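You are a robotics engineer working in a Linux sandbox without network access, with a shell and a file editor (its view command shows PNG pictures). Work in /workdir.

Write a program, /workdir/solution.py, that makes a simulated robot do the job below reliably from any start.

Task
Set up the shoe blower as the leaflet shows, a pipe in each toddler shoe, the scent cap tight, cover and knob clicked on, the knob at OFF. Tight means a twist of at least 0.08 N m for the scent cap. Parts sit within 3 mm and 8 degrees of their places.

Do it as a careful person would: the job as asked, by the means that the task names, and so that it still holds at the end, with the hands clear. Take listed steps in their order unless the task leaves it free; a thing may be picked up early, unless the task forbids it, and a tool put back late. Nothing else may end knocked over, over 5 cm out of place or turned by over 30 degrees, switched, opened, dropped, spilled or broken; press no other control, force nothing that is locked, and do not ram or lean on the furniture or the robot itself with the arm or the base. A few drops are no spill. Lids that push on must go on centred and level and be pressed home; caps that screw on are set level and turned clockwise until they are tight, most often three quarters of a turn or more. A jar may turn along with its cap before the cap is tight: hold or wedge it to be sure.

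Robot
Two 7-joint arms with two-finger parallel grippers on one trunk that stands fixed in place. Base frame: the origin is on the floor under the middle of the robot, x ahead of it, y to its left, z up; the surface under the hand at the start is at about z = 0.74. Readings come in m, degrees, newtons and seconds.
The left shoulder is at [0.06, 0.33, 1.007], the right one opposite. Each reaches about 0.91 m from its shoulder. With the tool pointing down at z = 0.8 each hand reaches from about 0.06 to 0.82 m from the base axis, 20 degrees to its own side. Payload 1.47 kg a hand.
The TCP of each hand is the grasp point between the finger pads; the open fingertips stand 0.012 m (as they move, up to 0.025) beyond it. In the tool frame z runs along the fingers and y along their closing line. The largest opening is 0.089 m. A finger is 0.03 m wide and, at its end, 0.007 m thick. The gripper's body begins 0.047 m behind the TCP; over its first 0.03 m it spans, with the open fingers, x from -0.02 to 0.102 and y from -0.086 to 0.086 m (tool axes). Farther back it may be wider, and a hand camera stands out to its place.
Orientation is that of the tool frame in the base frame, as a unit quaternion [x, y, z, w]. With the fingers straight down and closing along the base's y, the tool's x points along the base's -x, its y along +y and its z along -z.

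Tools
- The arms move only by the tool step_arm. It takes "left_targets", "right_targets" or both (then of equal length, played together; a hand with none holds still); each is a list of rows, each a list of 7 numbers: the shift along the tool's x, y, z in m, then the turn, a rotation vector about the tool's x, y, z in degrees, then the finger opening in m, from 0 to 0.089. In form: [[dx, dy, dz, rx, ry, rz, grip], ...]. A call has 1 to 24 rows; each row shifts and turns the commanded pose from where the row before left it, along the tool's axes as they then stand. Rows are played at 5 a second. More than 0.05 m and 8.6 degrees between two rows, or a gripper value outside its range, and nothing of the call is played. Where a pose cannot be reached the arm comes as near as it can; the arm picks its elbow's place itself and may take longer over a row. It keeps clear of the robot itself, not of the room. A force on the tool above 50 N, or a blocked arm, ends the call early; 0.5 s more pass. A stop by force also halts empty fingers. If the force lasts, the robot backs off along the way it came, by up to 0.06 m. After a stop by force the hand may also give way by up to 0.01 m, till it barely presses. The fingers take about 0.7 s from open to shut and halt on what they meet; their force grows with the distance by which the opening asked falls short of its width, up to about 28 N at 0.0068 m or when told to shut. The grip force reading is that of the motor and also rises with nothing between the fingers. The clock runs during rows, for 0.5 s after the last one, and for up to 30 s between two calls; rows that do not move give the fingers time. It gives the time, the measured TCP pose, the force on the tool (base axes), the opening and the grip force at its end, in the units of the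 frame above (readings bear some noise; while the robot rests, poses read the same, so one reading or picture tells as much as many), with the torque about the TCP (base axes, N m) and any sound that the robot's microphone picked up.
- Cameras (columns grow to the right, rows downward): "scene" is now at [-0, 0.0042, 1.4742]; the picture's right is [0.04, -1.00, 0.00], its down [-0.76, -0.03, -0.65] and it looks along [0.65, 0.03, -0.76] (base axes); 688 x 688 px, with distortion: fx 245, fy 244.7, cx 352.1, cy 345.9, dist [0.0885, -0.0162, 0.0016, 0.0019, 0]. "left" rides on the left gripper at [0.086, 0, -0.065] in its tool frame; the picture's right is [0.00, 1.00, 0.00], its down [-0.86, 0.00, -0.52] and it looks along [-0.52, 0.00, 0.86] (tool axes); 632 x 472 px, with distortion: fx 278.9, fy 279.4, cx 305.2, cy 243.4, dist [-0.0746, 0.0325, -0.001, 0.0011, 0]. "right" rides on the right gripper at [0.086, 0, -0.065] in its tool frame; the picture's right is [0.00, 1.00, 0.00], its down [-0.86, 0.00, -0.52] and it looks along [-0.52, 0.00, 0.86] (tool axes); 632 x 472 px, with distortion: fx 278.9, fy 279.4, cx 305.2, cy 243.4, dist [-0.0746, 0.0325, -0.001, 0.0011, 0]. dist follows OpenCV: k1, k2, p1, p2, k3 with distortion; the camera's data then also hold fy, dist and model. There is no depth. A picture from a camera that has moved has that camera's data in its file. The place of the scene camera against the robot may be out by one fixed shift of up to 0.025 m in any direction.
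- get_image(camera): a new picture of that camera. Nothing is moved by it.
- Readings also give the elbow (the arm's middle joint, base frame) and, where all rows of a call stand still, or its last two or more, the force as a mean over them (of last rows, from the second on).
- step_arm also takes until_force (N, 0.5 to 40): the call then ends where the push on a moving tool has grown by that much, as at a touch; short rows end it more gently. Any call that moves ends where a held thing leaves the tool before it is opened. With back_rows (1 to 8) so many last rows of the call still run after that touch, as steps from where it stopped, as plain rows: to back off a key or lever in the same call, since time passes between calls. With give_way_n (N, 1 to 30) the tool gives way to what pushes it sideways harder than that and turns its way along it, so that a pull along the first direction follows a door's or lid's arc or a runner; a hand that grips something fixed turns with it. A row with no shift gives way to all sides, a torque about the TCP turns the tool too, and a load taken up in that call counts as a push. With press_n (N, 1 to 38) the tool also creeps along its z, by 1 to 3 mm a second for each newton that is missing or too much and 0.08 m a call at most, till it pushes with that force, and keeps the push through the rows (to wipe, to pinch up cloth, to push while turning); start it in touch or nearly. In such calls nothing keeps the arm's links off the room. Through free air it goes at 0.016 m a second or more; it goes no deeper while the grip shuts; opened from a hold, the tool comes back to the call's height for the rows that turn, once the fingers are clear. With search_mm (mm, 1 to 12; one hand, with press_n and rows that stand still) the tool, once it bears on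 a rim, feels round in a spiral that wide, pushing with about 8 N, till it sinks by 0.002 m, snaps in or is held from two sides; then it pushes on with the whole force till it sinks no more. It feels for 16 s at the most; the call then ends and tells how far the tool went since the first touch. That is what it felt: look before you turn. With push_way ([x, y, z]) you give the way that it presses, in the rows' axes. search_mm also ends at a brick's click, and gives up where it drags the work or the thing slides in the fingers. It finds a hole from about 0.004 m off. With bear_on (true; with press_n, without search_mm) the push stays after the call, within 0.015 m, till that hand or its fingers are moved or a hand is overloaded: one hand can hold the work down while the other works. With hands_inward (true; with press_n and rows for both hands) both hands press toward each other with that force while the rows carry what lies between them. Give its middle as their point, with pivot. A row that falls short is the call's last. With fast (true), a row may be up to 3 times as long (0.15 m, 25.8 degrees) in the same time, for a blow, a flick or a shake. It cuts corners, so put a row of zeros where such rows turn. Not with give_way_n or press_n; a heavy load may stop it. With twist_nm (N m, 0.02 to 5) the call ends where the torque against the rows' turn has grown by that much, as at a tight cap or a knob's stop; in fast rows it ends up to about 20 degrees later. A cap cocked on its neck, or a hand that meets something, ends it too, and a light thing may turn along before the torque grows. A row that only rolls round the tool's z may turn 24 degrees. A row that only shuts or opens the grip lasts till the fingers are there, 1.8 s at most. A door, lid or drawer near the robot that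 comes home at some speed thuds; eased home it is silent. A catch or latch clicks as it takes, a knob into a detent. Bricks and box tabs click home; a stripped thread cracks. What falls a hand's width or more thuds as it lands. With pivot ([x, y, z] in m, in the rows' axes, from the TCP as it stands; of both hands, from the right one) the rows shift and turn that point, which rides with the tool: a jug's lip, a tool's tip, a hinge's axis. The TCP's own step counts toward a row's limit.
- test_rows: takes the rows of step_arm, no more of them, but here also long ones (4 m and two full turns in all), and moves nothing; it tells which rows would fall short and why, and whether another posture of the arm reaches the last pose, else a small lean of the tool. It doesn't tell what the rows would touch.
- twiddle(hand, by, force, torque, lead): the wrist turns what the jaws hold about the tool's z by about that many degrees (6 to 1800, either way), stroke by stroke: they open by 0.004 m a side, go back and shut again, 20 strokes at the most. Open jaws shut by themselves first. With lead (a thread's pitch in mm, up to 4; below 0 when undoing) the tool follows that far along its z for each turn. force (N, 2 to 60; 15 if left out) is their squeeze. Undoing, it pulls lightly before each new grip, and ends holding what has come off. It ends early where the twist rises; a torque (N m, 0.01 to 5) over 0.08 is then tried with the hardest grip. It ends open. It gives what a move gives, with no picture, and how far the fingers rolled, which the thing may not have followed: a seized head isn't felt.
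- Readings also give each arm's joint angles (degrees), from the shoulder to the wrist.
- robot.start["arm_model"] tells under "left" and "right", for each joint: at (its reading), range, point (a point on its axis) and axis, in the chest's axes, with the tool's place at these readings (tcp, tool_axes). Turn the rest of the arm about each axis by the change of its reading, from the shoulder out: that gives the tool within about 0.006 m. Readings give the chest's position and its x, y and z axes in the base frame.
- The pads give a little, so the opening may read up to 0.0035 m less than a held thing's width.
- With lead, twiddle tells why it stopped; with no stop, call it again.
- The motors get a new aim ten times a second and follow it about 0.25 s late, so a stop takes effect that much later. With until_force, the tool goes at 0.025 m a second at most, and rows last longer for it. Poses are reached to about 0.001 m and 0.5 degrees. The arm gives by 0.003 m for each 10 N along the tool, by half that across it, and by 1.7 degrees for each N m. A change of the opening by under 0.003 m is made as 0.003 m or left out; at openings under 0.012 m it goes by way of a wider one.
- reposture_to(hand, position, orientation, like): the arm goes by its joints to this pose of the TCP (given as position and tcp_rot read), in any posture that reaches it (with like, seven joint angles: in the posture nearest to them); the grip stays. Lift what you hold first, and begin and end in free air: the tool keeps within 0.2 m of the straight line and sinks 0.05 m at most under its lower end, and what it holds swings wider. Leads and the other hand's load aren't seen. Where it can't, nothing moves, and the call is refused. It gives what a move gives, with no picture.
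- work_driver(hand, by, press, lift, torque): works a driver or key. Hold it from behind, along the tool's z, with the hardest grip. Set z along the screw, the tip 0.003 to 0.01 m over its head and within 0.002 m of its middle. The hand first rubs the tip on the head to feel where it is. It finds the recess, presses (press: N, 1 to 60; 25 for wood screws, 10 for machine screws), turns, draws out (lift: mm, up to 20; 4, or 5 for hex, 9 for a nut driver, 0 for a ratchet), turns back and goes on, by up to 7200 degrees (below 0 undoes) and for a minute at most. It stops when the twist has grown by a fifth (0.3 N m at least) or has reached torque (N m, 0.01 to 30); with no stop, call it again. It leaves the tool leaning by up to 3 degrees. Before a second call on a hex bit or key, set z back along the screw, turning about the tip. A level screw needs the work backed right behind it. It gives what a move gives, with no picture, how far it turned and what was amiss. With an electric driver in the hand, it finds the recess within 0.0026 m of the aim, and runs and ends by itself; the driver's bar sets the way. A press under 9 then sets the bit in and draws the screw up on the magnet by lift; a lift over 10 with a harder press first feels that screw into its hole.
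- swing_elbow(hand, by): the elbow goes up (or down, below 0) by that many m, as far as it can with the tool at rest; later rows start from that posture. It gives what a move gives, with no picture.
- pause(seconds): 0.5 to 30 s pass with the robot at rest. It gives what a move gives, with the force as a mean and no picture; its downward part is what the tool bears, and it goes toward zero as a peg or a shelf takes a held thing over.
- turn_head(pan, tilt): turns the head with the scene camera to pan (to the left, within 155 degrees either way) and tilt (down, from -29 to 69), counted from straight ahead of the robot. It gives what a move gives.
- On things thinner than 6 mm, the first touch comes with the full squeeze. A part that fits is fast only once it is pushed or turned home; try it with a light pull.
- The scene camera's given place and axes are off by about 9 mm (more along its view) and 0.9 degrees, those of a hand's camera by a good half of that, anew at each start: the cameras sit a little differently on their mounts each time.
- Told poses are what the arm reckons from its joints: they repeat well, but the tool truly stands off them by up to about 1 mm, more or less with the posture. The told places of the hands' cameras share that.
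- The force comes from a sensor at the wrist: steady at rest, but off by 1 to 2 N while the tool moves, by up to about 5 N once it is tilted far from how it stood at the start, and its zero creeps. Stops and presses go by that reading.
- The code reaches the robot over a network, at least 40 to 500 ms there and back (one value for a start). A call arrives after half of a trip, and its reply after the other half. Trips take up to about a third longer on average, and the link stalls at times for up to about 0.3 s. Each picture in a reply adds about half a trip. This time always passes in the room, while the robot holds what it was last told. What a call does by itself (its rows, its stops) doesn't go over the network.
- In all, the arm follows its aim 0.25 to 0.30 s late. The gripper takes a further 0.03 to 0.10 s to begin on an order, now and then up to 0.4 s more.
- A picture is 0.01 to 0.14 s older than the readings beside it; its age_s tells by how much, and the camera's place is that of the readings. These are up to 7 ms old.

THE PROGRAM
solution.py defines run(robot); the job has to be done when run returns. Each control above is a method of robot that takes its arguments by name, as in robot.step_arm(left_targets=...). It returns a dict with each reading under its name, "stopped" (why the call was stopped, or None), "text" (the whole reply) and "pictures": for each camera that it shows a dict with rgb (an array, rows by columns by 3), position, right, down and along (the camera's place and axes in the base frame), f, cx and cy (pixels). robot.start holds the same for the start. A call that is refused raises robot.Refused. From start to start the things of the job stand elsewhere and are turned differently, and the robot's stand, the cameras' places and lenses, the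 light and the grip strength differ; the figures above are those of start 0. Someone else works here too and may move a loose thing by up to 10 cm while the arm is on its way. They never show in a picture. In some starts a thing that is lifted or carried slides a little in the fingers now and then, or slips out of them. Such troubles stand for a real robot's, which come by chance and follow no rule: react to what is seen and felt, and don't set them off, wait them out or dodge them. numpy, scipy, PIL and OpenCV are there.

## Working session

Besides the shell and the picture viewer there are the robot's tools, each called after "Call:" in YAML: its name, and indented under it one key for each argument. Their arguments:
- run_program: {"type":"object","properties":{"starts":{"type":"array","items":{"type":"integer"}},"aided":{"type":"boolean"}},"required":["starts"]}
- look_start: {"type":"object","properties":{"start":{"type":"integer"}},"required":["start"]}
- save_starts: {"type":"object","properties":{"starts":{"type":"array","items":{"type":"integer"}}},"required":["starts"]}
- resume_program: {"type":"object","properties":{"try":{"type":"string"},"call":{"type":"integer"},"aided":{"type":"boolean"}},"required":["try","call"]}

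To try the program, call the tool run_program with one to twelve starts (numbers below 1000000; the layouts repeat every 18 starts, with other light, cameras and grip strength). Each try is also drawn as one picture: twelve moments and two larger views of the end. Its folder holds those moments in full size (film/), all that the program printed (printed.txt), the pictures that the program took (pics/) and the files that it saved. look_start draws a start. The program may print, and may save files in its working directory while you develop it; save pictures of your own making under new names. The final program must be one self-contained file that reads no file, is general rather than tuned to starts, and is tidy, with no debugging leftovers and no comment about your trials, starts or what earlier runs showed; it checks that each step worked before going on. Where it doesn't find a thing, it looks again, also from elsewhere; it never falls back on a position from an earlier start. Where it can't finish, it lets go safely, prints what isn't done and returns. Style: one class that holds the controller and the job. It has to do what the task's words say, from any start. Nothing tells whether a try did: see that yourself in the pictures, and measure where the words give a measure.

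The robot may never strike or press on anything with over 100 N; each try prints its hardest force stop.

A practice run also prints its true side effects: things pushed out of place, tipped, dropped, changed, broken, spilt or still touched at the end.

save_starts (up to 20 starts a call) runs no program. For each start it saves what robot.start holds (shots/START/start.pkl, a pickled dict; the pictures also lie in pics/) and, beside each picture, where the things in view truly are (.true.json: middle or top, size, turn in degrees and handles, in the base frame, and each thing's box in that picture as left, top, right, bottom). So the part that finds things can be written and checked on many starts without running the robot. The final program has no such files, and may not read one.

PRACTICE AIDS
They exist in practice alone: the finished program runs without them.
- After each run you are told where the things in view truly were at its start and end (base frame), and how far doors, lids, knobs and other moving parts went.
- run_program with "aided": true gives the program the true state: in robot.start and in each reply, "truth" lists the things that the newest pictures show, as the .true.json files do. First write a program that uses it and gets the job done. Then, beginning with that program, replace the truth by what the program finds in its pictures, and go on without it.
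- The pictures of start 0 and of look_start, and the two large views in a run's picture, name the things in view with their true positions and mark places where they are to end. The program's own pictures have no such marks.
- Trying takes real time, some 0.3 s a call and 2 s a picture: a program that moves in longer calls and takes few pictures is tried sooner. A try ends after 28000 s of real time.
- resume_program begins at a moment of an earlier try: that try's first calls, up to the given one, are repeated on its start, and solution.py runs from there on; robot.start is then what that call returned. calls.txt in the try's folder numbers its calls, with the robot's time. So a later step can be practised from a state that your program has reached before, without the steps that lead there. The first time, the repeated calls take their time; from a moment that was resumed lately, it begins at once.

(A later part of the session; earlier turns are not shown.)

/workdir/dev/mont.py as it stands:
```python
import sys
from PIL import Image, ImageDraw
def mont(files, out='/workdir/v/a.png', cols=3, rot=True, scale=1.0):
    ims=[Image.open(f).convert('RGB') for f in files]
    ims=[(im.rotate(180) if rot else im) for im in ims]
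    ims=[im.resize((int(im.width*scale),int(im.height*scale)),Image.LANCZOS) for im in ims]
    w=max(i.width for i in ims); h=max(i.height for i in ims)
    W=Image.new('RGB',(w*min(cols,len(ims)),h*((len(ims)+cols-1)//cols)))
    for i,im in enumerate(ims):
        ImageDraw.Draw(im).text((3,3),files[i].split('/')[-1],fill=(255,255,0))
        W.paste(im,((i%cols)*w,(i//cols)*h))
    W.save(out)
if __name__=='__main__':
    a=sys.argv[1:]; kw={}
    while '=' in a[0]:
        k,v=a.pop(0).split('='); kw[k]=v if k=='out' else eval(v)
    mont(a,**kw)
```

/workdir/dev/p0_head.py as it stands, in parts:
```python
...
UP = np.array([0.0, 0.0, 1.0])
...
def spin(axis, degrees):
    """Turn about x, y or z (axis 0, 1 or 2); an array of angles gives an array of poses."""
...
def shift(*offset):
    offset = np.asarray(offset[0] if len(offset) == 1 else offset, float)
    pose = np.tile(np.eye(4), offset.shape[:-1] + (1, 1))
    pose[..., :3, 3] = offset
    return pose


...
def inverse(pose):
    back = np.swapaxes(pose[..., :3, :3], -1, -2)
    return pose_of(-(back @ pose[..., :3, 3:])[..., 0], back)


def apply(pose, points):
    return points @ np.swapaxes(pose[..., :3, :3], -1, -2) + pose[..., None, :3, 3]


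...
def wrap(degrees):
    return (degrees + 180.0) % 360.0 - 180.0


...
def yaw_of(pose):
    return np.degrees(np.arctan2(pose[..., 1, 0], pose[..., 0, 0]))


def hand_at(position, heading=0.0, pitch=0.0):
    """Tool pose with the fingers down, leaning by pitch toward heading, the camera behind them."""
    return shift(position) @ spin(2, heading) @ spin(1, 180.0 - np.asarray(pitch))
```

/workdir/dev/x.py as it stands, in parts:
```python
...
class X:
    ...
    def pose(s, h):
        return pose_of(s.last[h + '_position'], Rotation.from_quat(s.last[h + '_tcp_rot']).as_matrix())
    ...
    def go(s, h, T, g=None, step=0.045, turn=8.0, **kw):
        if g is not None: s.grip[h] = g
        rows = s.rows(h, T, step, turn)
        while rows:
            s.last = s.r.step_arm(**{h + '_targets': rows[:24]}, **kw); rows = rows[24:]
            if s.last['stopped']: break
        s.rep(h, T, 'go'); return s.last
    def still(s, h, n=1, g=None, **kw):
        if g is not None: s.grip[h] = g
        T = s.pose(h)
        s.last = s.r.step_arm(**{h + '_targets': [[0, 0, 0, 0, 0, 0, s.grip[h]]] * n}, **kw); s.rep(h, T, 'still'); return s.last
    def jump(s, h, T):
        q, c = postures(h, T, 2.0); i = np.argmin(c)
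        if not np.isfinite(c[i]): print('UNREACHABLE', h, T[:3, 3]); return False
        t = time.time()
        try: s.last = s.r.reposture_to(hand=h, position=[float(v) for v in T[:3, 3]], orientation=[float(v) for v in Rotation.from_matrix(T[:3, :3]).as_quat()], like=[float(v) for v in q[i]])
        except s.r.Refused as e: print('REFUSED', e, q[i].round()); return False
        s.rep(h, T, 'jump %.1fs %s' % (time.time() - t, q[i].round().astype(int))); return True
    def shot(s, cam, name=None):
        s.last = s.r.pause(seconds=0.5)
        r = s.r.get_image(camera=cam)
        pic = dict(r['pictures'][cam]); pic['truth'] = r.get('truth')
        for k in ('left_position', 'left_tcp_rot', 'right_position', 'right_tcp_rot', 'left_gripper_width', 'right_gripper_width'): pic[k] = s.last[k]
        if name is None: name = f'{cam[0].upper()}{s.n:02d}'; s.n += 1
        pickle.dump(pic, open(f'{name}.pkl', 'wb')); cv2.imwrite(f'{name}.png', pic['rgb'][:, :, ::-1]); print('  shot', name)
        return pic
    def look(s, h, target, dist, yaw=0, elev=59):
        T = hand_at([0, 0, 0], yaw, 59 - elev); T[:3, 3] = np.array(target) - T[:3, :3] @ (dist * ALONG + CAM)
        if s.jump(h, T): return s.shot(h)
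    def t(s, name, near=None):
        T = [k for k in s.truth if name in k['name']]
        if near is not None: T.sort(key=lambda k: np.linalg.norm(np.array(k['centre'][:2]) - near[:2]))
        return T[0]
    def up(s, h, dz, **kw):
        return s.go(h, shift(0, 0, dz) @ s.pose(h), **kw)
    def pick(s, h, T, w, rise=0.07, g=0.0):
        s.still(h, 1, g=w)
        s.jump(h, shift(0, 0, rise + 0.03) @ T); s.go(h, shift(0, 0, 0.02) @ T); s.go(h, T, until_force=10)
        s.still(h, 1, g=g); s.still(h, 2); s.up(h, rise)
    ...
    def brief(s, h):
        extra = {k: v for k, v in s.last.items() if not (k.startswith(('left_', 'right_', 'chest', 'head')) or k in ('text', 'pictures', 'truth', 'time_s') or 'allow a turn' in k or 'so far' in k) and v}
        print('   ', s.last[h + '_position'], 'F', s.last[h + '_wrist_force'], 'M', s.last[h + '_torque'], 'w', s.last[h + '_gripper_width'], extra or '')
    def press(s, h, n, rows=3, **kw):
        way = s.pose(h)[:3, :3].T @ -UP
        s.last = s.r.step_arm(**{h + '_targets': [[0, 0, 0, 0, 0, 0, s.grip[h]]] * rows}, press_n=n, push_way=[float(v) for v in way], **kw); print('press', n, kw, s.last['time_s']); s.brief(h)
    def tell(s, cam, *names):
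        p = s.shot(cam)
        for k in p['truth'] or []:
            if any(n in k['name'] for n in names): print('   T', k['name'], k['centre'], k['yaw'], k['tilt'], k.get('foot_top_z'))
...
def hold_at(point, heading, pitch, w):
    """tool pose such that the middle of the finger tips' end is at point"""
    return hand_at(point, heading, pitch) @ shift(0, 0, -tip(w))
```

```bash
cd /workdir/dev; cat dv.py g8.py g12.py lay2.py; python3 lay2.py | head -80
```

```text
import pickle, glob, os, time, sys
exec(''.join(open('/workdir/dev/'+f).read() for f in ['p0_head.py','p1_kin.py','p2_mesh.py','p3_vision.py','p4_things.py']))
np.set_printoptions(precision=2, suppress=True, linewidth=170)
from PIL import Image, ImageDraw
def views(d,h,cal=True):
    fs=sorted(glob.glob(f'/workdir/runs/{d}/{h}[0-9]*.pkl')); out=[]
    c=np.load(f'/workdir/runs/{d}/cal_{h}.npy') if cal else np.zeros(6+6*len(fs))
    for k,f in enumerate(fs):
        p=pickle.load(open(f,'rb')); v=make_view(p); correct(v,np.zeros(10)); v.pose=v.told@twist(c[:6]+c[6+6*k:12+6*k]); v.name=f[-7:-4]; v.mount=c[:6]
        v.side='left' if h=='L' else 'right'; v.opening=p[v.side+'_gripper_width']; v.tool=v.told@inverse(CAMERA); out.append(v)
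    white=deck_white(out,origin(d))
    for v in out: dress(v,white)
    return out
CAMERA=pose_of([0.086,0,-0.0645],np.array([[0,-0.8563,-0.5165],[1,0,0],[0,-0.5165,0.8563]]))
def overlay(v,items,zoom=None,size=380,pad=12,gain=1.0,screens=()):
    lines=[outline(v,m,T,screens) for m,T in items]; px=np.concatenate([l.pixels for l in lines])
    if len(px)==0: return Image.new('RGB',(size,size))
    lo=px.min(0)-pad; hi=px.max(0)+pad; c=(lo+hi)/2; z=zoom or size/max(hi-lo); o=c-size/2/z
    im=cv2.warpAffine(v.rgb,np.array([[z,0,-o[0]*z],[0,z,-o[1]*z]]),(size,size),flags=cv2.INTER_CUBIC)
    im=(255*(np.clip(im,0,255)/255)**(1/gain)).astype(np.uint8)
    for p in (px-o)*z: cv2.circle(im,(int(round(p[0]*16)),int(round(p[1]*16))),12,(255,0,255),-1,cv2.LINE_AA,4)
    im=Image.fromarray(im[::-1,::-1]); ImageDraw.Draw(im).text((2,2),getattr(v,'name',''),fill=(255,255,0)); return im
def row(ims,out='/workdir/v/a.png',cols=4):
    rows=[ims[i:i+cols] for i in range(0,len(ims),cols)]
    W=Image.new('RGB',(max(sum(i.width for i in r) for r in rows),sum(max(i.height for i in r) for r in rows))); y=0
    for r in rows:
        x=0
        for i in r: W.paste(i,(x,y)); x+=i.width
        y+=max(i.height for i in r)
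    W.save(out)
def shapefit(build,p0,items,free=None,blurs=(3,2,1.2,1,1),sd=3.0):
    """build(p)->mesh in world (pose included in p). items: list of (view,screens). Gauss-Newton on nearest samples."""
    p=np.array(p0,float); free=list(range(len(p))) if free is None else free
    for blur in blurs:
        m,T=build(p); L=[(v,outline(v,m,T,s)) for v,s in items]; L=[(v,l) for v,l in L if len(l.weight)]
        tree=cKDTree(m.points); J=[]
        idx=[tree.query(l.local)[1] for v,l in L]
        for k in free:
            for e in (1e-3,-1e-3,1e-5,-1e-5):
                q=p.copy(); q[k]+=e; m2,T2=build(q)
                if len(m2.points)==len(m.points): break
            J.append(np.concatenate([np.sum((project(v,apply(T2,m2.points[i]))[0]-l.pixels)*l.across,1)/e for (v,l),i in zip(L,idx)]))
        J=np.array(J).T; w=np.concatenate([l.weight for v,l in L])/(6*blur**2)
        pl,cr=map(np.concatenate,zip(*[colour_steps(v,l,int(2.5*blur)+1) for v,l in L]))
        ch=np.zeros(len(free)); S=np.eye(len(free))/sd**2
        for n in (1,1,.8,.8,.6,.6):
            aim,firm=pull(pl,cr,J@ch,blur*n); W=J.T*(w*firm); ch=np.linalg.solve(W@J+S,W@aim-S@(p-p0)[free])
        p[free]+=ch
    print('  firm %.2f rms %.2f'%(np.average(firm,weights=w),np.sqrt(np.average((aim-J@ch)**2,weights=w*firm))),p)
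    return p
def fingers(w,grow=0.0):
    h=w*500; e=25.3-55+np.sqrt(55**2-(h-8.5)**2); out=[]
    for s in (1,-1):
        for x,y0,y1,z0,z1 in ((15,0,6.5,0,42),(10,6.5,13,12,42),(15,-2,20,36,56),(15,0,52,48,75)):
            out.append(block((-x-grow,s*(h+y0-grow),e-z1-grow),(x+grow,s*(h+y1+grow),e-z0+grow),BLACK))
    return joined(*out)
def scr(v): return [apply(v.tool,fingers(v.opening,1.5).triangles)]
def ray(d,name,u,v,rot=True):
    p=pickle.load(open(f'/workdir/runs/{d}/{name}.pkl','rb')); h=name[0]
    V=[w for w in views(d,h,os.path.exists(f'/workdir/runs/{d}/cal_{h}.npy')) if w.name==name][0]
    if rot: u,v=p['rgb'].shape[1]-1-u,p['rgb'].shape[0]-1-v
    K=np.array([[p['f'],0,p['cx']],[0,p['fy'],p['cy']],[0,0,1]]); n=cv2.undistortPoints(np.array([[[u,v]]],float),K,np.array(p['dist']))[0,0]
    return V.pose[:3,3],unit(V.pose[:3,:3]@np.r_[n,1])
def tri(*rays):
    A=sum(np.eye(3)-np.outer(d,d) for o,d in rays); b=sum((np.eye(3)-np.outer(d,d))@o for o,d in rays); p=np.linalg.solve(A,b)
    return p,[round(1000*np.linalg.norm(np.cross(p-o,d)),1) for o,d in rays]
def on(r,z,axis=2): return r[0]+r[1]*(z-r[0][axis])/r[1][axis]
def origin(d):
    if d=='004_start3': return np.array([.662,.168,.74])
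    if d=='005_start0': return np.array([.712,.068,.74])
    s=int(d.split('start')[1])%18
    return np.array([.712 if s in (0,8,11) else .662, {3:.168,4:.168,10:.168,5:.118,6:.118,7:.118,8:.118,13:.118}.get(s,.068),.74])
SETS=[os.path.basename(p) for p in sorted(glob.glob('/workdir/runs/00[67]_*'))]
def bundle(V,mesh,pose,mount,blurs,each=(0.0007,0.002),slack=(0.001,0.001,0.0003,1e-4,1e-4,1e-3),extra=None):
    """mount(6) + blower(6) + per view(6)"""
    n=len(V); x=np.zeros(12+6*n); x[:6]=mount; S=np.diag(1/np.r_[[.012]*3,[.012]*3,slack,np.tile(np.repeat(each,3),n)]**2)
    for blur in blurs:
        P=pose@twist(x[6:12]); J=[];W=[];PL=[];CR=[]
        for k,v in enumerate(V):
            v.pose=v.told@twist(x[:6]+x[12+6*k:18+6*k]); l=outline(v,mesh,P,scr(v))
            if not len(l.weight): continue
            j=np.zeros((len(l.weight),len(x))); j[:,:6]=j[:,12+6*k:18+6*k]=-motion_across(v,l,v.pose[:3,3])@np.kron(np.eye(2),v.pose[:3,:3]); j[:,6:12]=motion_across(v,l,P[:3,3])
            a,b=colour_steps(v,l,int(2.5*blur)+1); J.append(j);W.append(l.weight/(6*blur**2));PL.append(a);CR.append(b)
        J,W,PL,CR=map(np.concatenate,(J,W,PL,CR)); ch=np.zeros(len(x))
        for nr in (1,1,.8,.8,.6,.6):
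            aim,firm=pull(PL,CR,J@ch,blur*nr); A=J.T*(W*firm); ch=np.linalg.solve(A@J+S,A@aim-S@x)
        x+=ch
    for k,v in enumerate(V): v.pose=v.told@twist(x[:6]+x[12+6*k:18+6*k]); v.mount=x[:6]
    return x,np.average(firm,weights=W),np.sqrt(np.average((aim-J@ch)**2,weights=W*firm))
import json
def truth(d):
    T={}
    s=int(d.split('start')[1])%18
    for f in glob.glob(f'/workdir/shots/{s}/pics/*.true.json'):
        for k in json.load(open(f))['things']: T[(k['name'],tuple(k['centre']))]=k
    return list(T.values())
def crop(v,centre,half,size=380,gain=1.0,marks=None):
    (c,),(z,)=project(v,np.array([centre])); z=size/2/(half*v.focal[0]/z); o=c-size/2/z
    im=cv2.warpAffine(v.rgb,np.array([[z,0,-o[0]*z],[0,z,-o[1]*z]]),(size,size),flags=cv2.INTER_CUBIC)
    im=(255*(np.clip(im,0,255)/255)**(1/gain)).astype(np.uint8)
    if marks is not None:
        for p in (marks-o)*z: cv2.circle(im,(int(round(p[0]*16)),int(round(p[1]*16))),14,(255,0,255),-1,cv2.LINE_AA,4)
    im=Image.fromarray(im[::-1,::-1]); ImageDraw.Draw(im).text((2,2),getattr(v,'name',''),fill=(255,255,0)); return im
def seen(v,c,m=40):
    (p,),(z,)=project(v,np.array([c])); return z>.05 and m<p[0]<632-m and m<p[1]<472-m and not hidden(v,np.array([c]),scr(v)[0])[0]

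def allviews():
    return [(d,[v for h in 'LR' for v in views(d,h) if not (d=='004_start3' and (v.name=='L19' or v.name[0]=='R' and int(v.name[1:])>9))]) for d in ['004_start3','005_start0']+SETS]
def rel(v,T):
    w=Record(**vars(v)); w.pose=inverse(T)@v.pose; w.tool=inverse(T)@v.tool; w.hand=apply(inverse(T),v.hand); return w
def sights(A,name,T0,far=.36,ok=lambda k:k['tilt']==0):
    out=[]
    for d,V in A:
        for k in truth(d):
            if name in k['name'] and ok(k):
                T=shift(k['centre'])@spin(2,k['yaw'])@T0
                for v in V:
                    if seen(v,k['centre']) and np.linalg.norm(v.pose[:3,3]-k['centre'])<far: w=rel(v,T); w.d=d; w.k=k; out.append((w,scr(w)))
    out.sort(key=lambda a:np.linalg.norm(a[0].pose[:3,3])); return out
def deck_white(V,o):
    gx,gy=np.meshgrid(np.linspace(22,40,4),np.linspace(-195,195,40)); P=np.c_[gx.ravel(),gy.ravel(),np.full(gx.size,45)]*MM+o; out=[]
    for v in V:
        px,z=project(v,P); ok=lookup(v.valid,px)&(z>0)&~hidden(v,P,scr(v)[0]); out.append(lookup(v.rgb,px[ok]))
    return np.percentile(np.concatenate(out),65,axis=0)
MESH={'air pipe':(PIPE,spin(2,90)@shift(.041,0,.031)),'riser tube':(RISER,np.eye(4)),'scent cartridge':(CARTRIDGE,np.eye(4)),'scent cap':(CAP,np.eye(4)),
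 'air filter':(FILTER,spin(2,90)),'filter cover':(COVER,spin(2,90)),'red toddler shoe':(RED_SHOE,shift(0,0,-.03)),'blue toddler shoe':(BLUE_SHOE,shift(0,0,-.03))}
KINDS=(RED_SHOE,BLUE_SHOE,RISER,FILTER,CAP,CARTRIDGE,KNOB,PIPE,COVER)
def dress(v,white):
    v.white=white.astype(np.float32); v.tone=tones(v.rgb/v.white)
    B=[apply(v.tool,block(lo-1,hi+1).triangles) for lo,hi in hand_blocks(v.opening)]
    v.hand=np.concatenate(B); m=v.valid.astype(np.uint8)
    for b in B:
        px,z=project(v,b.reshape(-1,3)); 
        if (z>.005).sum()>3: cv2.fillConvexPoly(m,cv2.convexHull(np.clip(px[z>.005],-3000,3000).astype(np.int32)),0)
    v.clear=m>0
def pull(places, credit, moved, blur):
    """Where the steps near each sample draw it to, and how firmly."""
    share = credit * np.exp(-0.5 * ((places - moved[:, None]) / blur) ** 2)
    total = share.sum(1)
    return (share * places).sum(1) / (total + 1e-9), total / (total + 0.25)


exec(open('/workdir/dev/dv.py').read())
NAME={k.name:n for n,(k,T) in MESH.items()}
def detect(d,kinds):
    V=views(d,'L')+views(d,'R'); o=origin(d); known=[Record(kind=BLOWER,pose=shift(o))]; T=truth(d); txt=''; t=time.time()
    for kind in kinds:
        lo,hi=((-.3,.2,0),(.26,.56,.07)) if 'shoe' in kind.name else ((-.46,-.6,0),(.22,-.16,.07))
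        W=[v for v in V if v.side==('left' if 'shoe' in kind.name else 'right')]
        F=seek(kind,W,o+lo,o+hi,known,kind.count); known+=F; txt+='|%s'%kind.name[:3]+'!'*(kind.count-len(F))
        for f in F:
            p=f.pose; txt+=' %d'%(f.score*100)
            if kind is KNOB: txt+=':t%d y%d'%(tilt_of(p),yaw_of(p)); continue
            c=apply(p,inverse(MESH[NAME[kind.name]][1])[None,:3,3])[0]
            k=min([k for k in T if k['name']==NAME[kind.name]],key=lambda k:np.linalg.norm(c-k['centre']))
            e=1000*np.linalg.norm(c-k['centre']); a=min(abs(tilt_of(p)-k['tilt']),abs(180-tilt_of(p)-k['tilt']) if kind.name in ('riser','cartridge','filter') else 999)
            if e>2.6 or a>3: txt+=':%.1f/%.0f'%(e,a)
    print(d[9:],'%ds'%(time.time()-t),txt,flush=True); return known[1:]
R={}; part=int(sys.argv[1]); kinds=[k for k in KINDS if len(sys.argv)<3 or k.name[:3] in sys.argv[2:]]
for d in SETS[part::2]: R[d]=[(k.kind.name,k.pose) for k in detect(d,kinds)]
pickle.dump(R,open(f'/workdir/dev/found{part}.pkl','wb'))
exec(open('/workdir/dev/dv.py').read())
rng=np.random.default_rng(1)
for d in SETS[int(sys.argv[1])::2]:
  for h,order in (('L',(0,1,2,3)),('R',(3,0,1,2))):
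    V=views(d,h); V=[V[i] for i in order]; old=V[0].mount; o=origin(d); t=time.time()
    mount=np.zeros(10); white=(200,197,180); settle_view(V[0],mount,white); m,pose=spot_blower(V[0]); txt=d[9:]+h
    for n in range(1,5):
        for v in V[:n]: settle_view(v,mount,white)
        mount,pose=calibrate(V[:n],mount,pose,(12,8,5.5,4,2.5,1.5)); white=deck_colour(V[:n],pose)
    for v in V: settle_view(v,mount,white)
    mount,pose=calibrate(V,mount,pose,(2.5,1.5,1,1))
    for v in V: settle_view(v,mount,white)
    print(txt,'->',(pose[:3,3]-o)*1000,'%.2f'%yaw_of(pose),(mount[:3]*1000).round(),(mount[6:8]*100).round(1),mount[8:].round(1),'%.2f %ds'%(agreement(BLOWER.mesh,pose,V,[]),time.time()-t),flush=True)
exec(open('/workdir/dev/dv.py').read())
for s in range(18):
    d=f'x_start{s}'; o=origin(d); T=truth(d); print('---',s,o)
    for k in sorted(T,key=lambda k:k['name']):
        c=(np.array(k['centre'])-o)*1000
        n=k['name'].replace('toddler ','').replace('scent ','').replace('air ','').replace(' tube','').replace('filter cover','cover')
        nominal = (n=='pipe' and k['yaw']==-90 and k['tilt']==0) or (n=='riser' and k['yaw']==-90 and k['tilt']==0)
        if not nominal: print(' %s(%d,%d,%d y%d t%d)'%(n,*c,k['yaw'],k['tilt']),end='')
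    print()
--- 0 [0.71 0.07 0.74]
 filter(-119,-410,30 y-90 t0) pipe(10,-519,16 y90 t88) blue shoe(-77,350,38 y-85 t0) blue shoe(115,351,38 y-79 t0) cover(-181,-410,22 y-90 t0) red shoe(-165,331,38 y-78 t0) red shoe(12,355,38 y-84 t0) cap(-223,-241,19 y-176 t13) cartridge(-122,-273,29 y-90 t0)
--- 1 [0.66 0.07 0.74]
 filter(-119,-410,30 y-90 t0) blue shoe(-68,344,38 y-94 t0) blue shoe(153,399,38 y59 t0) cover(-226,-409,20 y58 t9) red shoe(-199,335,38 y27 t0) red shoe(34,401,38 y89 t0) riser(-64,-402,33 y-160 t0) riser(-80,-451,33 y172 t0) cap(-218,-299,22 y-153 t23) cartridge(-155,-393,29 y-98 t0)
--- 2 [0.66 0.07 0.74]
 filter(-119,-410,30 y-90 t0) pipe(4,-532,13 y-85 t91) blue shoe(-77,341,38 y-93 t0) blue shoe(134,347,38 y88 t0) cover(-344,-427,14 y34 t0) red shoe(-217,339,38 y2 t6) red shoe(2,350,38 y89 t0) riser(-81,-252,33 y-171 t0) cap(-202,-338,23 y180 t0) cartridge(-140,-244,29 y-122 t0)
--- 3 [0.66 0.17 0.74]
 filter(-119,-410,30 y-90 t0) blue shoe(-67,357,38 y-87 t0) blue shoe(160,418,37 y-55 t11) cover(-239,-400,14 y92 t90) red shoe(-205,345,38 y-36 t7) red shoe(24,359,38 y-86 t0) cap(-224,-309,20 y125 t17) cartridge(-141,-223,16 y5 t80)
--- 4 [0.66 0.17 0.74]
 filter(-119,-410,30 y-90 t0) blue shoe(-69,341,38 y-94 t0) blue shoe(112,428,38 y98 t0) cover(-263,-395,14 y3 t0) red shoe(-159,335,38 y-87 t0) red shoe(21,332,38 y-93 t0) cap(-179,-289,23 y162 t0) cartridge(-122,-273,29 y-90 t0)
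--- 5 [0.66 0.12 0.74]
 filter(-119,-410,30 y-90 t0) blue shoe(-99,340,38 y-87 t0) blue shoe(79,359,38 y-79 t0) cover(-377,-346,14 y-150 t0) red shoe(-188,323,38 y-80 t0) red shoe(-25,426,38 y100 t0) cap(-223,-320,20 y-51 t17) cartridge(-122,-273,29 y-90 t0)
--- 6 [0.66 0.12 0.74]
 filter(-151,-424,30 y97 t0) blue shoe(-93,350,38 y-89 t0) blue shoe(100,419,38 y95 t0) cover(-267,-394,14 y84 t0) red shoe(-217,353,38 y122 t0) red shoe(-3,348,38 y-88 t0) cap(-182,-308,23 y90 t0) cartridge(-105,-277,29 y-152 t0)
--- 7 [0.66 0.12 0.74]
 filter(-119,-410,30 y-90 t0) pipe(106,-252,31 y94 t13) pipe(99,-445,31 y107 t15) blue shoe(-77,342,38 y-93 t0) blue shoe(128,304,38 y-129 t0) cover(-182,-410,22 y-90 t0) red shoe(-198,310,38 y-85 t0) red shoe(10,377,38 y-93 t0) riser(-69,-273,33 y127 t0) riser(-78,-436,33 y-166 t0) cap(-221,-314,21 y-58 t20) cartridge(-152,-222,15 y-128 t78)
--- 8 [0.71 0.12 0.74]
 filter(-119,-410,30 y-90 t0) blue shoe(-67,333,38 y-91 t0) blue shoe(140,385,38 y46 t0) cover(-181,-410,22 y-90 t0) red shoe(-157,322,38 y-84 t0) red shoe(22,327,38 y-90 t0) cap(-180,-255,23 y156 t0) cartridge(-122,-273,29 y-90 t0)
--- 9 [0.66 0.07 0.74]
 filter(-119,-410,30 y-90 t0) blue shoe(-77,341,38 y-93 t0) blue shoe(138,421,38 y89 t0) cover(-224,-429,21 y-43 t8) red shoe(-167,334,38 y-86 t0) red shoe(34,437,38 y-81 t6) cap(-222,-310,21 y-89 t19) cartridge(-139,-221,16 y178 t78)
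--- 10 [0.66 0.17 0.74]
 filter(-119,-410,30 y-90 t0) blue shoe(-77,341,38 y-93 t0) blue shoe(143,416,38 y-158 t0) cover(-195,-429,22 y52 t0) red shoe(-167,333,38 y-86 t0) red shoe(13,333,38 y-92 t0) cap(-182,-308,23 y90 t0) cartridge(-105,-223,15 y-22 t78)
--- 11 [0.71 0.07 0.74]
 filter(-119,-410,30 y-90 t0) pipe(92,-462,27 y130 t22) blue shoe(-70,363,38 y-91 t0) blue shoe(108,368,38 y-83 t0) cover(-181,-410,22 y-90 t0) red shoe(-192,318,38 y134 t0) red shoe(19,358,38 y-90 t0) riser(-58,-398,33 y107 t0) cap(-228,-289,19 y122 t14) cartridge(-142,-246,29 y18 t0)
--- 12 [0.66 0.07 0.74]
 filter(-144,-441,30 y-90 t0) pipe(46,-273,49 y-89 t0) pipe(105,-311,29 y-73 t37) blue shoe(-72,349,38 y-91 t0) blue shoe(158,386,37 y169 t6) cover(-182,-410,22 y-90 t0) red shoe(-199,352,38 y-144 t0) red shoe(11,430,38 y95 t0) riser(-65,-254,33 y-167 t0) riser(-92,-391,33 y-158 t0) cap(-205,-282,23 y-143 t0) cartridge(-122,-273,29 y-90 t0)
--- 13 [0.66 0.12 0.74]
 filter(-119,-410,30 y-90 t0) pipe(79,-234,30 y-59 t29) pipe(6,-472,17 y68 t84) blue shoe(-86,362,38 y-94 t0) blue shoe(138,366,38 y8 t0) cover(-302,-401,14 y-19 t0) red shoe(-215,337,38 y-106 t0) red shoe(3,352,38 y-93 t0) cap(-211,-298,23 y64 t0) cartridge(-145,-274,29 y-167 t0)
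--- 14 [0.66 0.07 0.74]
 filter(-119,-410,30 y-90 t0) pipe(113,-473,13 y77 t91) blue shoe(-77,341,38 y-93 t0) blue shoe(136,354,38 y-3 t0) cover(-310,-418,14 y-140 t0) red shoe(-204,346,38 y10 t0) red shoe(13,334,38 y-92 t0) cap(-207,-272,23 y82 t0) cartridge(-148,-221,16 y128 t78)
--- 15 [0.66 0.07 0.74]
 filter(-99,-430,30 y-90 t0) pipe(84,-521,14 y37 t95) blue shoe(-77,341,38 y-93 t0) blue shoe(137,407,38 y-145 t0) cover(-222,-389,21 y115 t11) red shoe(-167,334,38 y-86 t0) red shoe(13,334,38 y-92 t0) riser(-153,-452,33 y76 t0) cap(-179,-290,23 y-156 t0) cartridge(-122,-273,29 y-90 t0)
--- 16 [0.66 0.07 0.74]
 filter(-119,-410,30 y-90 t0) blue shoe(-70,351,38 y-92 t0) blue shoe(136,349,38 y77 t0) cover(-182,-410,22 y-90 t0) red shoe(-160,340,38 y-85 t0) red shoe(20,344,38 y-91 t0) riser(-67,-394,33 y-30 t0) cap(-189,-279,23 y-73 t0) cartridge(-123,-254,29 y-67 t0)
--- 17 [0.66 0.07 0.74]
 filter(-119,-410,30 y-90 t0) blue shoe(-80,352,38 y-95 t0) blue shoe(150,404,38 y132 t8) cover(-389,-370,14 y-102 t0) red shoe(-212,333,38 y-114 t0) red shoe(10,339,38 y-94 t0) cap(-220,-319,21 y82 t20) cartridge(-148,-252,29 y40 t0)
```

View /workdir/start0/pics/000_scene.png

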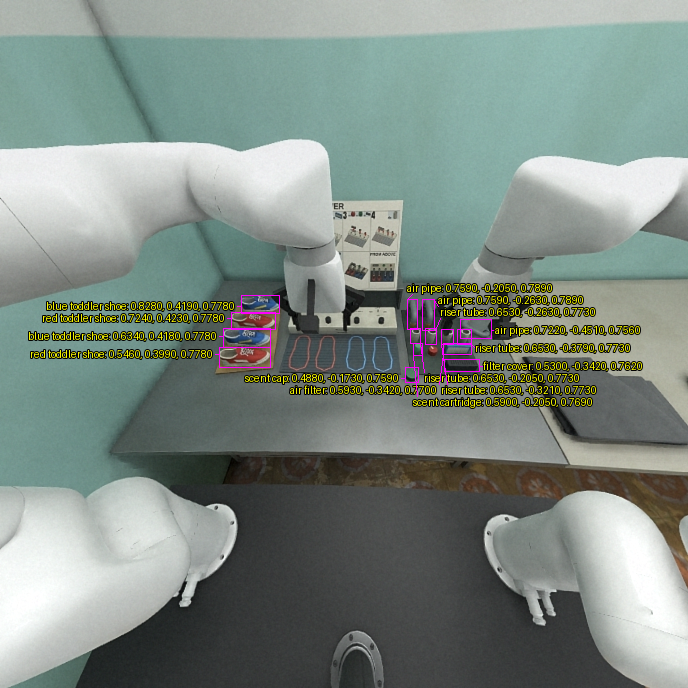

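```bash
cd /workdir; ls runs; ls runs/004_start3 | head -80; python3 dev/mont.py runs/006_start0/R00.png runs/006_start0/R01.png runs/006_start0/R02.png runs/006_start0/R03.png runs/006_start0/L04.png runs/006_start0/L05.png 2>&1 | tail -1
```

```text
002_start1
003_start0
004_start3
005_start0
006_start1
006_start11
006_start2
006_start7
007_start18
007_start21
007_start23
007_start26
007_start27
007_start30
007_start31
007_start32
007_start33
007_start35
008_start16
009_start16
010_start16
011_start16
011_start4
011_start7
L00.pkl
L00.png
L01.pkl
L01.png
L02.pkl
L02.png
L03.pkl
L03.png
L04.pkl
L04.png
L05.pkl
L05.png
L06.pkl
L06.png
L07.pkl
L07.png
L08.pkl
L08.png
L09.pkl
L09.png
L10.pkl
L10.png
L11.pkl
L11.png
L12.pkl
L12.png
L13.pkl
L13.png
L14.pkl
L14.png
L15.pkl
L15.png
L16.pkl
L16.png
L17.pkl
L17.png
L18.pkl
L18.png
L19.pkl
L19.png
R00.pkl
R00.png
R01.pkl
R01.png
R02.pkl
R02.png
R03.pkl
R03.png
R04.pkl
R04.png
R05.pkl
R05.png
R06.pkl
R06.png
R07.pkl
R07.png
R08.pkl
R08.png
R09.pkl
R09.png
R10.pkl
R10.png
R11.pkl
R11.png
R12.pkl
R12.png
R13.pkl
R13.png
R14.pkl
R14.png
R15.pkl
R15.png
R16.pkl
R16.png
R17.pkl
R17.png
R18.pkl
R18.png
R19.pkl
R19.png
FileNotFoundError: [Errno 2] No such file or directory: 'runs/006_start0/R00.png'
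```

```bash
cd /workdir; python3 dev/mont.py runs/007_start31/R00.png runs/007_start31/R01.png runs/007_start31/R02.png runs/007_start31/R03.png runs/007_start31/L04.png runs/007_start31/L05.png 2>&1 | tail -1
```

```text
(no output)
```

View /workdir/v/a.png

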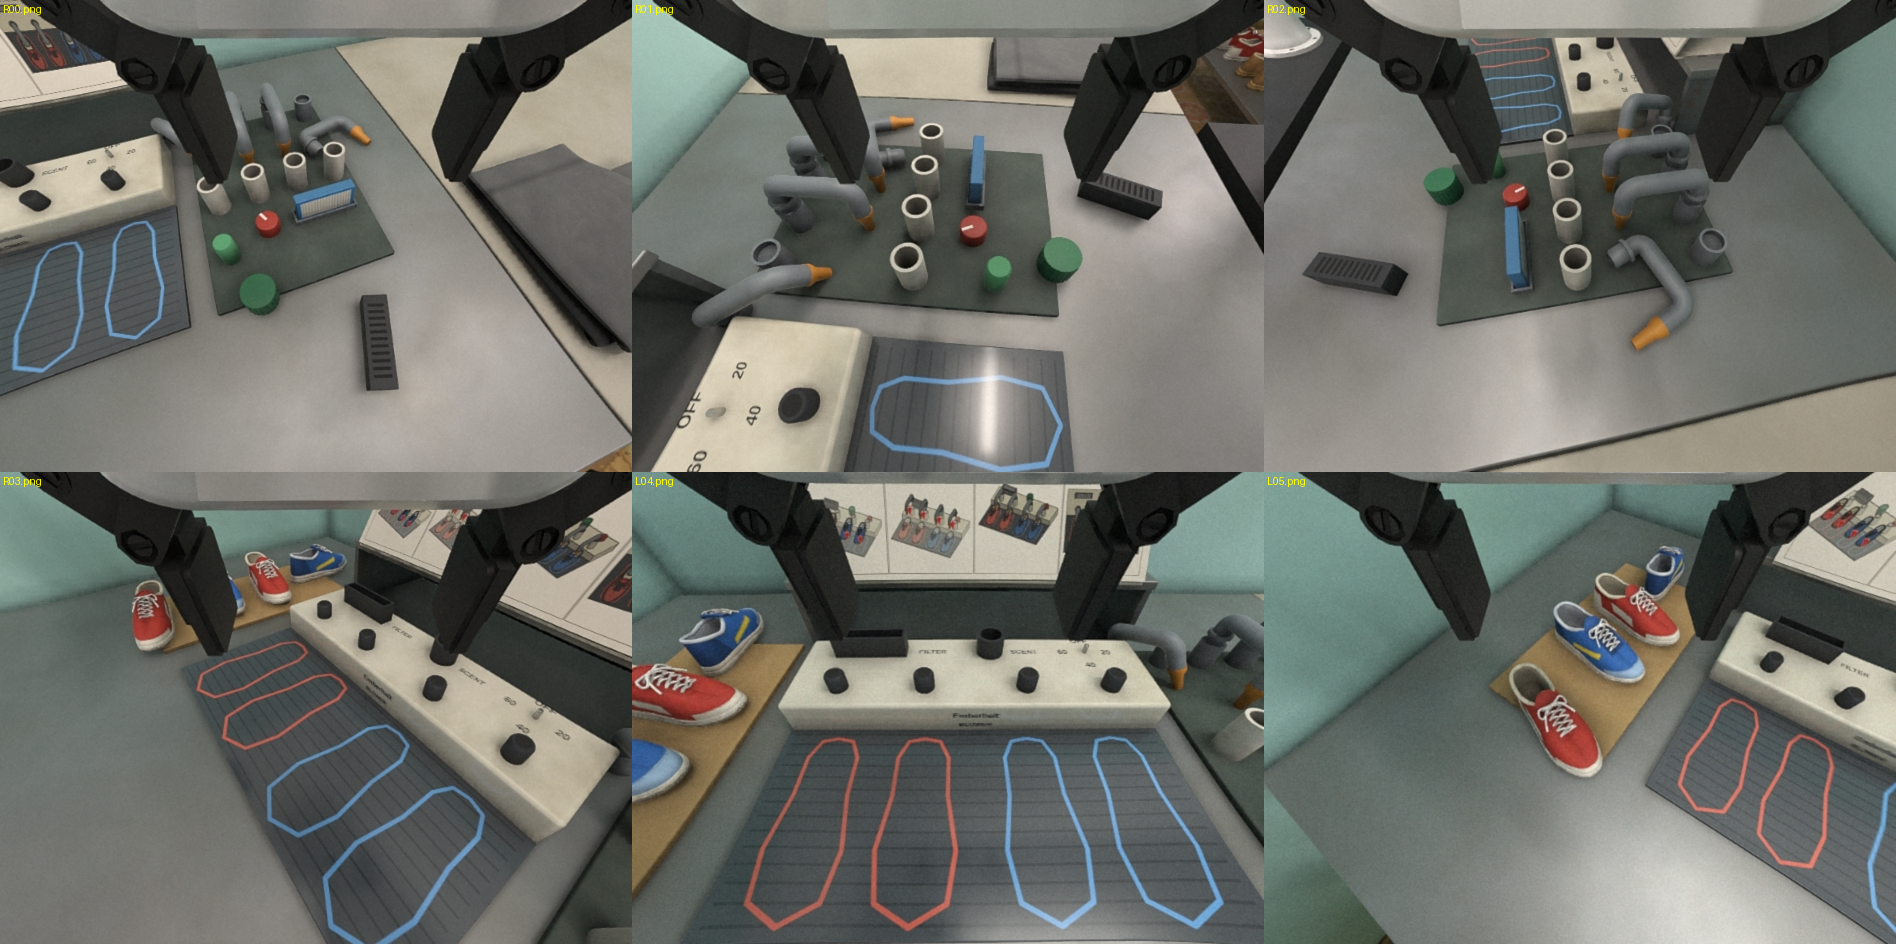

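```bash
cd /workdir/dev
cat > e9.py <<'E'
def run(robot):
    sys.stdout = open('log.txt', 'w', buffering=1)
    x = X(robot); x.truth = robot.start['truth']; h = 'right'
    f = x.t('air filter')['centre']; O = np.array([f[0] + 0.119, f[1] + 0.410, 0.74])
    x.jump('left', hand_at([0.40, 0.42, 1.02], -45))
    def ramp(h, ns=(3, 6, 10, 15, 20, 25, 30, 35)):
        for n in ns: x.press(h, n, 6, give_way_n=1)
    def leave(h, w):
        x.press(h, 1, 6, give_way_n=1); x.still(h, 2, g=w); x.up(h, 0.06)
    def turn(by, n):
        for i in range(n):
            T = x.pose(h); down = T[:3, :3].T @ -UP; piv = apply(inverse(T), np.array([[O[0] + 0.062, O[1] - 0.140, 0.80]]))[0]
            x.last = robot.step_arm(right_targets=[[0, 0, 0, *map(float, down * by), 0.0]], pivot=[*map(float, piv)], twist_nm=0.3)
            print('yaw', round(wrap(yaw_of(x.pose(h)) - 180), 1)); x.brief(h)
    if O[1] > 0.1:   # knob
        k = O + [-0.119, -0.330, 0.008]
        first = O[1] > 0.15
        x.pick(h, hold_at(k + [0, 0, 0.009], 25 if first else 45, 20, 0.031), 0.044, 0.09); x.shot(h)
        T = hold_at(O + [0.062, -0.140, 0.057 + 0.009], 25 if first else 20, 20, 0.031)
        x.jump(h, shift(0, 0, 0.04) @ T); x.go(h, shift(0, 0, 0.003) @ T); x.shot(h)
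        ramp(h, (3, 6, 10, 15, 20, 25, 30)); x.shot(h); x.press(h, 2, 6, give_way_n=1)
        if first: turn(5, 10); x.tell(h, 'knob'); turn(-5, 5)
        else: turn(-5, 10); x.tell(h, 'knob'); turn(5, 6)
        x.still(h, 2, g=0.05); x.up(h, 0.06); x.tell(h, 'knob'); x.look(h, O + [0.062, -0.140, 0.05], 0.17, 20, 59)
    else:
        c = np.array(x.t('riser', O + [-0.059, -0.273, 0])['centre'])
        x.pick(h, hold_at(c + [0, 0, 0.003], 10, 15, 0.030), 0.046, 0.10)
        T = hold_at(O + [0, -0.150, 0.065 + 0.028], 20, 15, 0.030)
        x.jump(h, shift(0, 0, 0.04) @ T); x.go(h, shift(0.0025, 0.002, 0.003) @ T)
        x.press(h, 3, 6, give_way_n=1); x.press(h, 10, 6, search_mm=5); print(x.last['text'][:600]); x.press(h, 5, 6, give_way_n=1)
        leave(h, 0.05); x.tell(h, 'riser')
        x.jump(h, hand_at([0.45, -0.35, 1.0], 45)); h = 'left'
        s = x.t('blue', O + [-0.07, 0.35, 0]); S = shift(s['centre']) @ spin(2, s['yaw']) @ shift(0, 0, -0.03)
        g = hold_at([-0.020, 0, 0.016], 180, 0, 0.042)
        x.pick(h, S @ g, 0.07, 0.10); x.tell(h, 'blue')
        T = shift(O + [-0.123, -0.150, 0.006]) @ spin(2, 180) @ g
        x.jump(h, shift(0, 0, 0.05) @ T); x.go(h, shift(0, 0, 0.005) @ T); x.tell(h, 'blue'); x.go(h, shift(0, 0, -0.003) @ T, until_force=2, step=0.002); x.still(h, 2, g=0.07); x.up(h, 0.07); x.tell(h, 'blue')
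        x.jump('left', hand_at([0.40, 0.42, 1.02], -45)); h = 'right'
        p = O + [0.082, -0.273, 0.0795]
        x.pick(h, hold_at(p + [-0.020, 0, -0.010], 0, 15, 0.020), 0.04, 0.08); x.tell(h, 'pipe')
        T = hold_at(O + [-0.026, -0.150, 0.095 + 0.047 - 0.010], 0, 15, 0.020)
        x.jump(h, shift(0, 0, 0.04) @ T); x.go(h, shift(0, 0, 0.004) @ T); x.tell(h, 'pipe')
        ramp(h, (3, 6)); x.tell(h, 'pipe', 'riser'); leave(h, 0.05); x.tell(h, 'pipe', 'riser', 'blue')
        x.look(h, O + [-0.05, -0.150, 0.07], 0.2, 90, 30)
        robot.pause(seconds=20); x.tell(h, 'pipe', 'riser', 'blue')
E
cat p0_head.py p1_kin.py x.py e9.py > ../solution.py
```

```text
(no output)
```

Call:
run_program:
  starts: [4,5,16]
  aided: true

```text
start 4: the program ran to its end; ended at 64 s after 45 calls; force stops 0; side effects: none; picture: runs/012_start4/film.png
truly, at the start (base frame, m): riser tube middle [0.603, -0.105, 0.773], turned -90.0 degrees; air pipe middle [0.709, -0.105, 0.789], turned -90.0 degrees; riser tube middle [0.603, -0.163, 0.773], turned -90.0 degrees; air pipe middle [0.709, -0.163, 0.789], turned -90.0 degrees; riser tube middle [0.603, -0.221, 0.773], turned -90.0 degrees; air pipe middle [0.709, -0.221, 0.789], turned -90.0 degrees; riser tube middle [0.603, -0.279, 0.773], turned -90.0 degrees; air pipe middle [0.709, -0.279, 0.789], turned -90.0 degrees; air filter middle [0.543, -0.242, 0.77], turned -90.0 degrees; scent cartridge middle [0.54, -0.105, 0.769], turned -90.0 degrees; red toddler shoe middle [0.503, 0.504, 0.778], turned -87.0 degrees; red toddler shoe middle [0.683, 0.501, 0.778], turned -93.0 degrees; blue toddler shoe middle [0.593, 0.51, 0.778], turned -94.0 degrees; blue toddler shoe middle [0.775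, 0.597, 0.778], turned 98.0 degrees; filter cover middle [0.399, -0.227, 0.754], turned 3.0 degrees; scent cap middle [0.483, -0.121, 0.763], turned 162.0 degrees
truly, at the end (base frame, m): riser tube middle [0.603, -0.105, 0.773], turned -90.0 degrees; air pipe middle [0.709, -0.105, 0.789], turned -90.0 degrees; riser tube middle [0.603, -0.163, 0.773], turned -90.0 degrees; air pipe middle [0.709, -0.163, 0.789], turned -90.0 degrees; riser tube middle [0.603, -0.221, 0.773], turned -90.0 degrees; air pipe middle [0.709, -0.221, 0.789], turned -90.0 degrees; riser tube middle [0.603, -0.279, 0.773], turned -90.0 degrees; air pipe middle [0.709, -0.279, 0.789], turned -90.0 degrees; air filter middle [0.543, -0.243, 0.77], turned -90.0 degrees; scent cartridge middle [0.54, -0.105, 0.769], turned -90.0 degrees; red toddler shoe middle [0.503, 0.504, 0.778], turned -87.0 degrees; red toddler shoe middle [0.683, 0.501, 0.778], turned -93.0 degrees; blue toddler shoe middle [0.593, 0.51, 0.778], turned -94.0 degrees; blue toddler shoe middle [0.775, 0.597, 0.778], turned 98.0 degrees; filter cover middle [0.399, -0.227, 0.754], turned 3.0 degrees; scent cap middle [0.483, -0.121, 0.763], turned 162.0 degrees

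start 5: the program ran to its end; ended at 61 s after 46 calls; force stops 0; side effects: none; picture: runs/012_start5/film.png
truly, at the start (base frame, m): riser tube middle [0.603, -0.155, 0.773], turned -90.0 degrees; air pipe middle [0.709, -0.155, 0.789], turned -90.0 degrees; riser tube middle [0.603, -0.213, 0.773], turned -90.0 degrees; air pipe middle [0.709, -0.213, 0.789], turned -90.0 degrees; riser tube middle [0.603, -0.271, 0.773], turned -90.0 degrees; air pipe middle [0.709, -0.271, 0.789], turned -90.0 degrees; riser tube middle [0.603, -0.329, 0.773], turned -90.0 degrees; air pipe middle [0.709, -0.329, 0.789], turned -90.0 degrees; air filter middle [0.543, -0.292, 0.77], turned -90.0 degrees; scent cartridge middle [0.54, -0.155, 0.769], turned -90.0 degrees; red toddler shoe middle [0.474, 0.441, 0.778], turned -80.0 degrees; red toddler shoe middle [0.637, 0.544, 0.778], turned 100.0 degrees; blue toddler shoe middle [0.563, 0.458, 0.778], turned -87.0 degrees; blue toddler shoe middle [0.742, 0.477, 0.778], turned -79.0 degrees; filter cover middle [0.285, -0.228, 0.754], turned -150.0 degrees; scent cap middle [0.439, -0.202, 0.76], turned -51.0 degrees
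truly, at the end (base frame, m): riser tube middle [0.603, -0.155, 0.773], turned -90.0 degrees; air pipe middle [0.709, -0.155, 0.789], turned -90.0 degrees; riser tube middle [0.603, -0.213, 0.773], turned -90.0 degrees; air pipe middle [0.709, -0.213, 0.789], turned -90.0 degrees; riser tube middle [0.603, -0.271, 0.773], turned -90.0 degrees; air pipe middle [0.709, -0.271, 0.789], turned -90.0 degrees; riser tube middle [0.603, -0.329, 0.773], turned -90.0 degrees; air pipe middle [0.709, -0.329, 0.789], turned -90.0 degrees; air filter middle [0.543, -0.29, 0.77], turned -89.0 degrees; scent cartridge middle [0.54, -0.155, 0.769], turned -90.0 degrees; red toddler shoe middle [0.474, 0.441, 0.778], turned -80.0 degrees; red toddler shoe middle [0.637, 0.544, 0.778], turned 100.0 degrees; blue toddler shoe middle [0.563, 0.458, 0.778], turned -87.0 degrees; blue toddler shoe middle [0.742, 0.477, 0.778], turned -79.0 degrees; filter cover middle [0.285, -0.228, 0.754], turned -150.0 degrees; scent cap middle [0.439, -0.202, 0.76], turned -51.0 degrees

start 16: the program ran to its end; ended at 130 s after 66 calls; force stops 0; side effects: none; picture: runs/012_start16/film.png
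truly, at the start (base frame, m): riser tube middle [0.603, -0.205, 0.773], turned -90.0 degrees; air pipe middle [0.709, -0.205, 0.789], turned -90.0 degrees; riser tube middle [0.603, -0.263, 0.773], turned -90.0 degrees; air pipe middle [0.709, -0.263, 0.789], turned -90.0 degrees; riser tube middle [0.595, -0.326, 0.773], turned -30.0 degrees; air pipe middle [0.709, -0.321, 0.789], turned -90.0 degrees; riser tube middle [0.603, -0.379, 0.773], turned -90.0 degrees; air pipe middle [0.709, -0.379, 0.789], turned -90.0 degrees; air filter middle [0.543, -0.342, 0.77], turned -90.0 degrees; scent cartridge middle [0.539, -0.186, 0.769], turned -67.0 degrees; red toddler shoe middle [0.502, 0.409, 0.778], turned -85.0 degrees; red toddler shoe middle [0.682, 0.412, 0.778], turned -91.0 degrees; blue toddler shoe middle [0.592, 0.419, 0.778], turned -92.0 degrees; blue toddler shoe middle [0.798, 0.417, 0.778], turned 77.0 degrees; filter cover middle [0.48, -0.342, 0.762], turned -90.0 degrees; scent cap middle [0.473, -0.211, 0.763], turned -73.0 degrees
truly, at the end (base frame, m): riser tube middle [0.661, -0.082, 0.811], turned -83.0 degrees; air pipe middle [0.619, -0.081, 0.824], turned -90.0 degrees; riser tube middle [0.603, -0.263, 0.773], turned -90.0 degrees; air pipe middle [0.709, -0.263, 0.789], turned -90.0 degrees; riser tube middle [0.595, -0.326, 0.773], turned -30.0 degrees; air pipe middle [0.709, -0.321, 0.789], turned -90.0 degrees; riser tube middle [0.603, -0.379, 0.773], turned -90.0 degrees; air pipe middle [0.709, -0.379, 0.789], turned -90.0 degrees; air filter middle [0.543, -0.342, 0.77], turned -90.0 degrees; scent cartridge middle [0.539, -0.186, 0.769], turned -67.0 degrees; red toddler shoe middle [0.502, 0.409, 0.778], turned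 -85.0 degrees; red toddler shoe middle [0.682, 0.412, 0.778], turned -91.0 degrees; blue toddler shoe middle [0.535, -0.082, 0.776], turned -180.0 degrees; blue toddler shoe middle [0.798, 0.417, 0.778], turned 77.0 degrees; filter cover middle [0.48, -0.342, 0.762], turned -90.0 degrees; scent cap middle [0.473, -0.211, 0.763], turned -73.0 degrees
```

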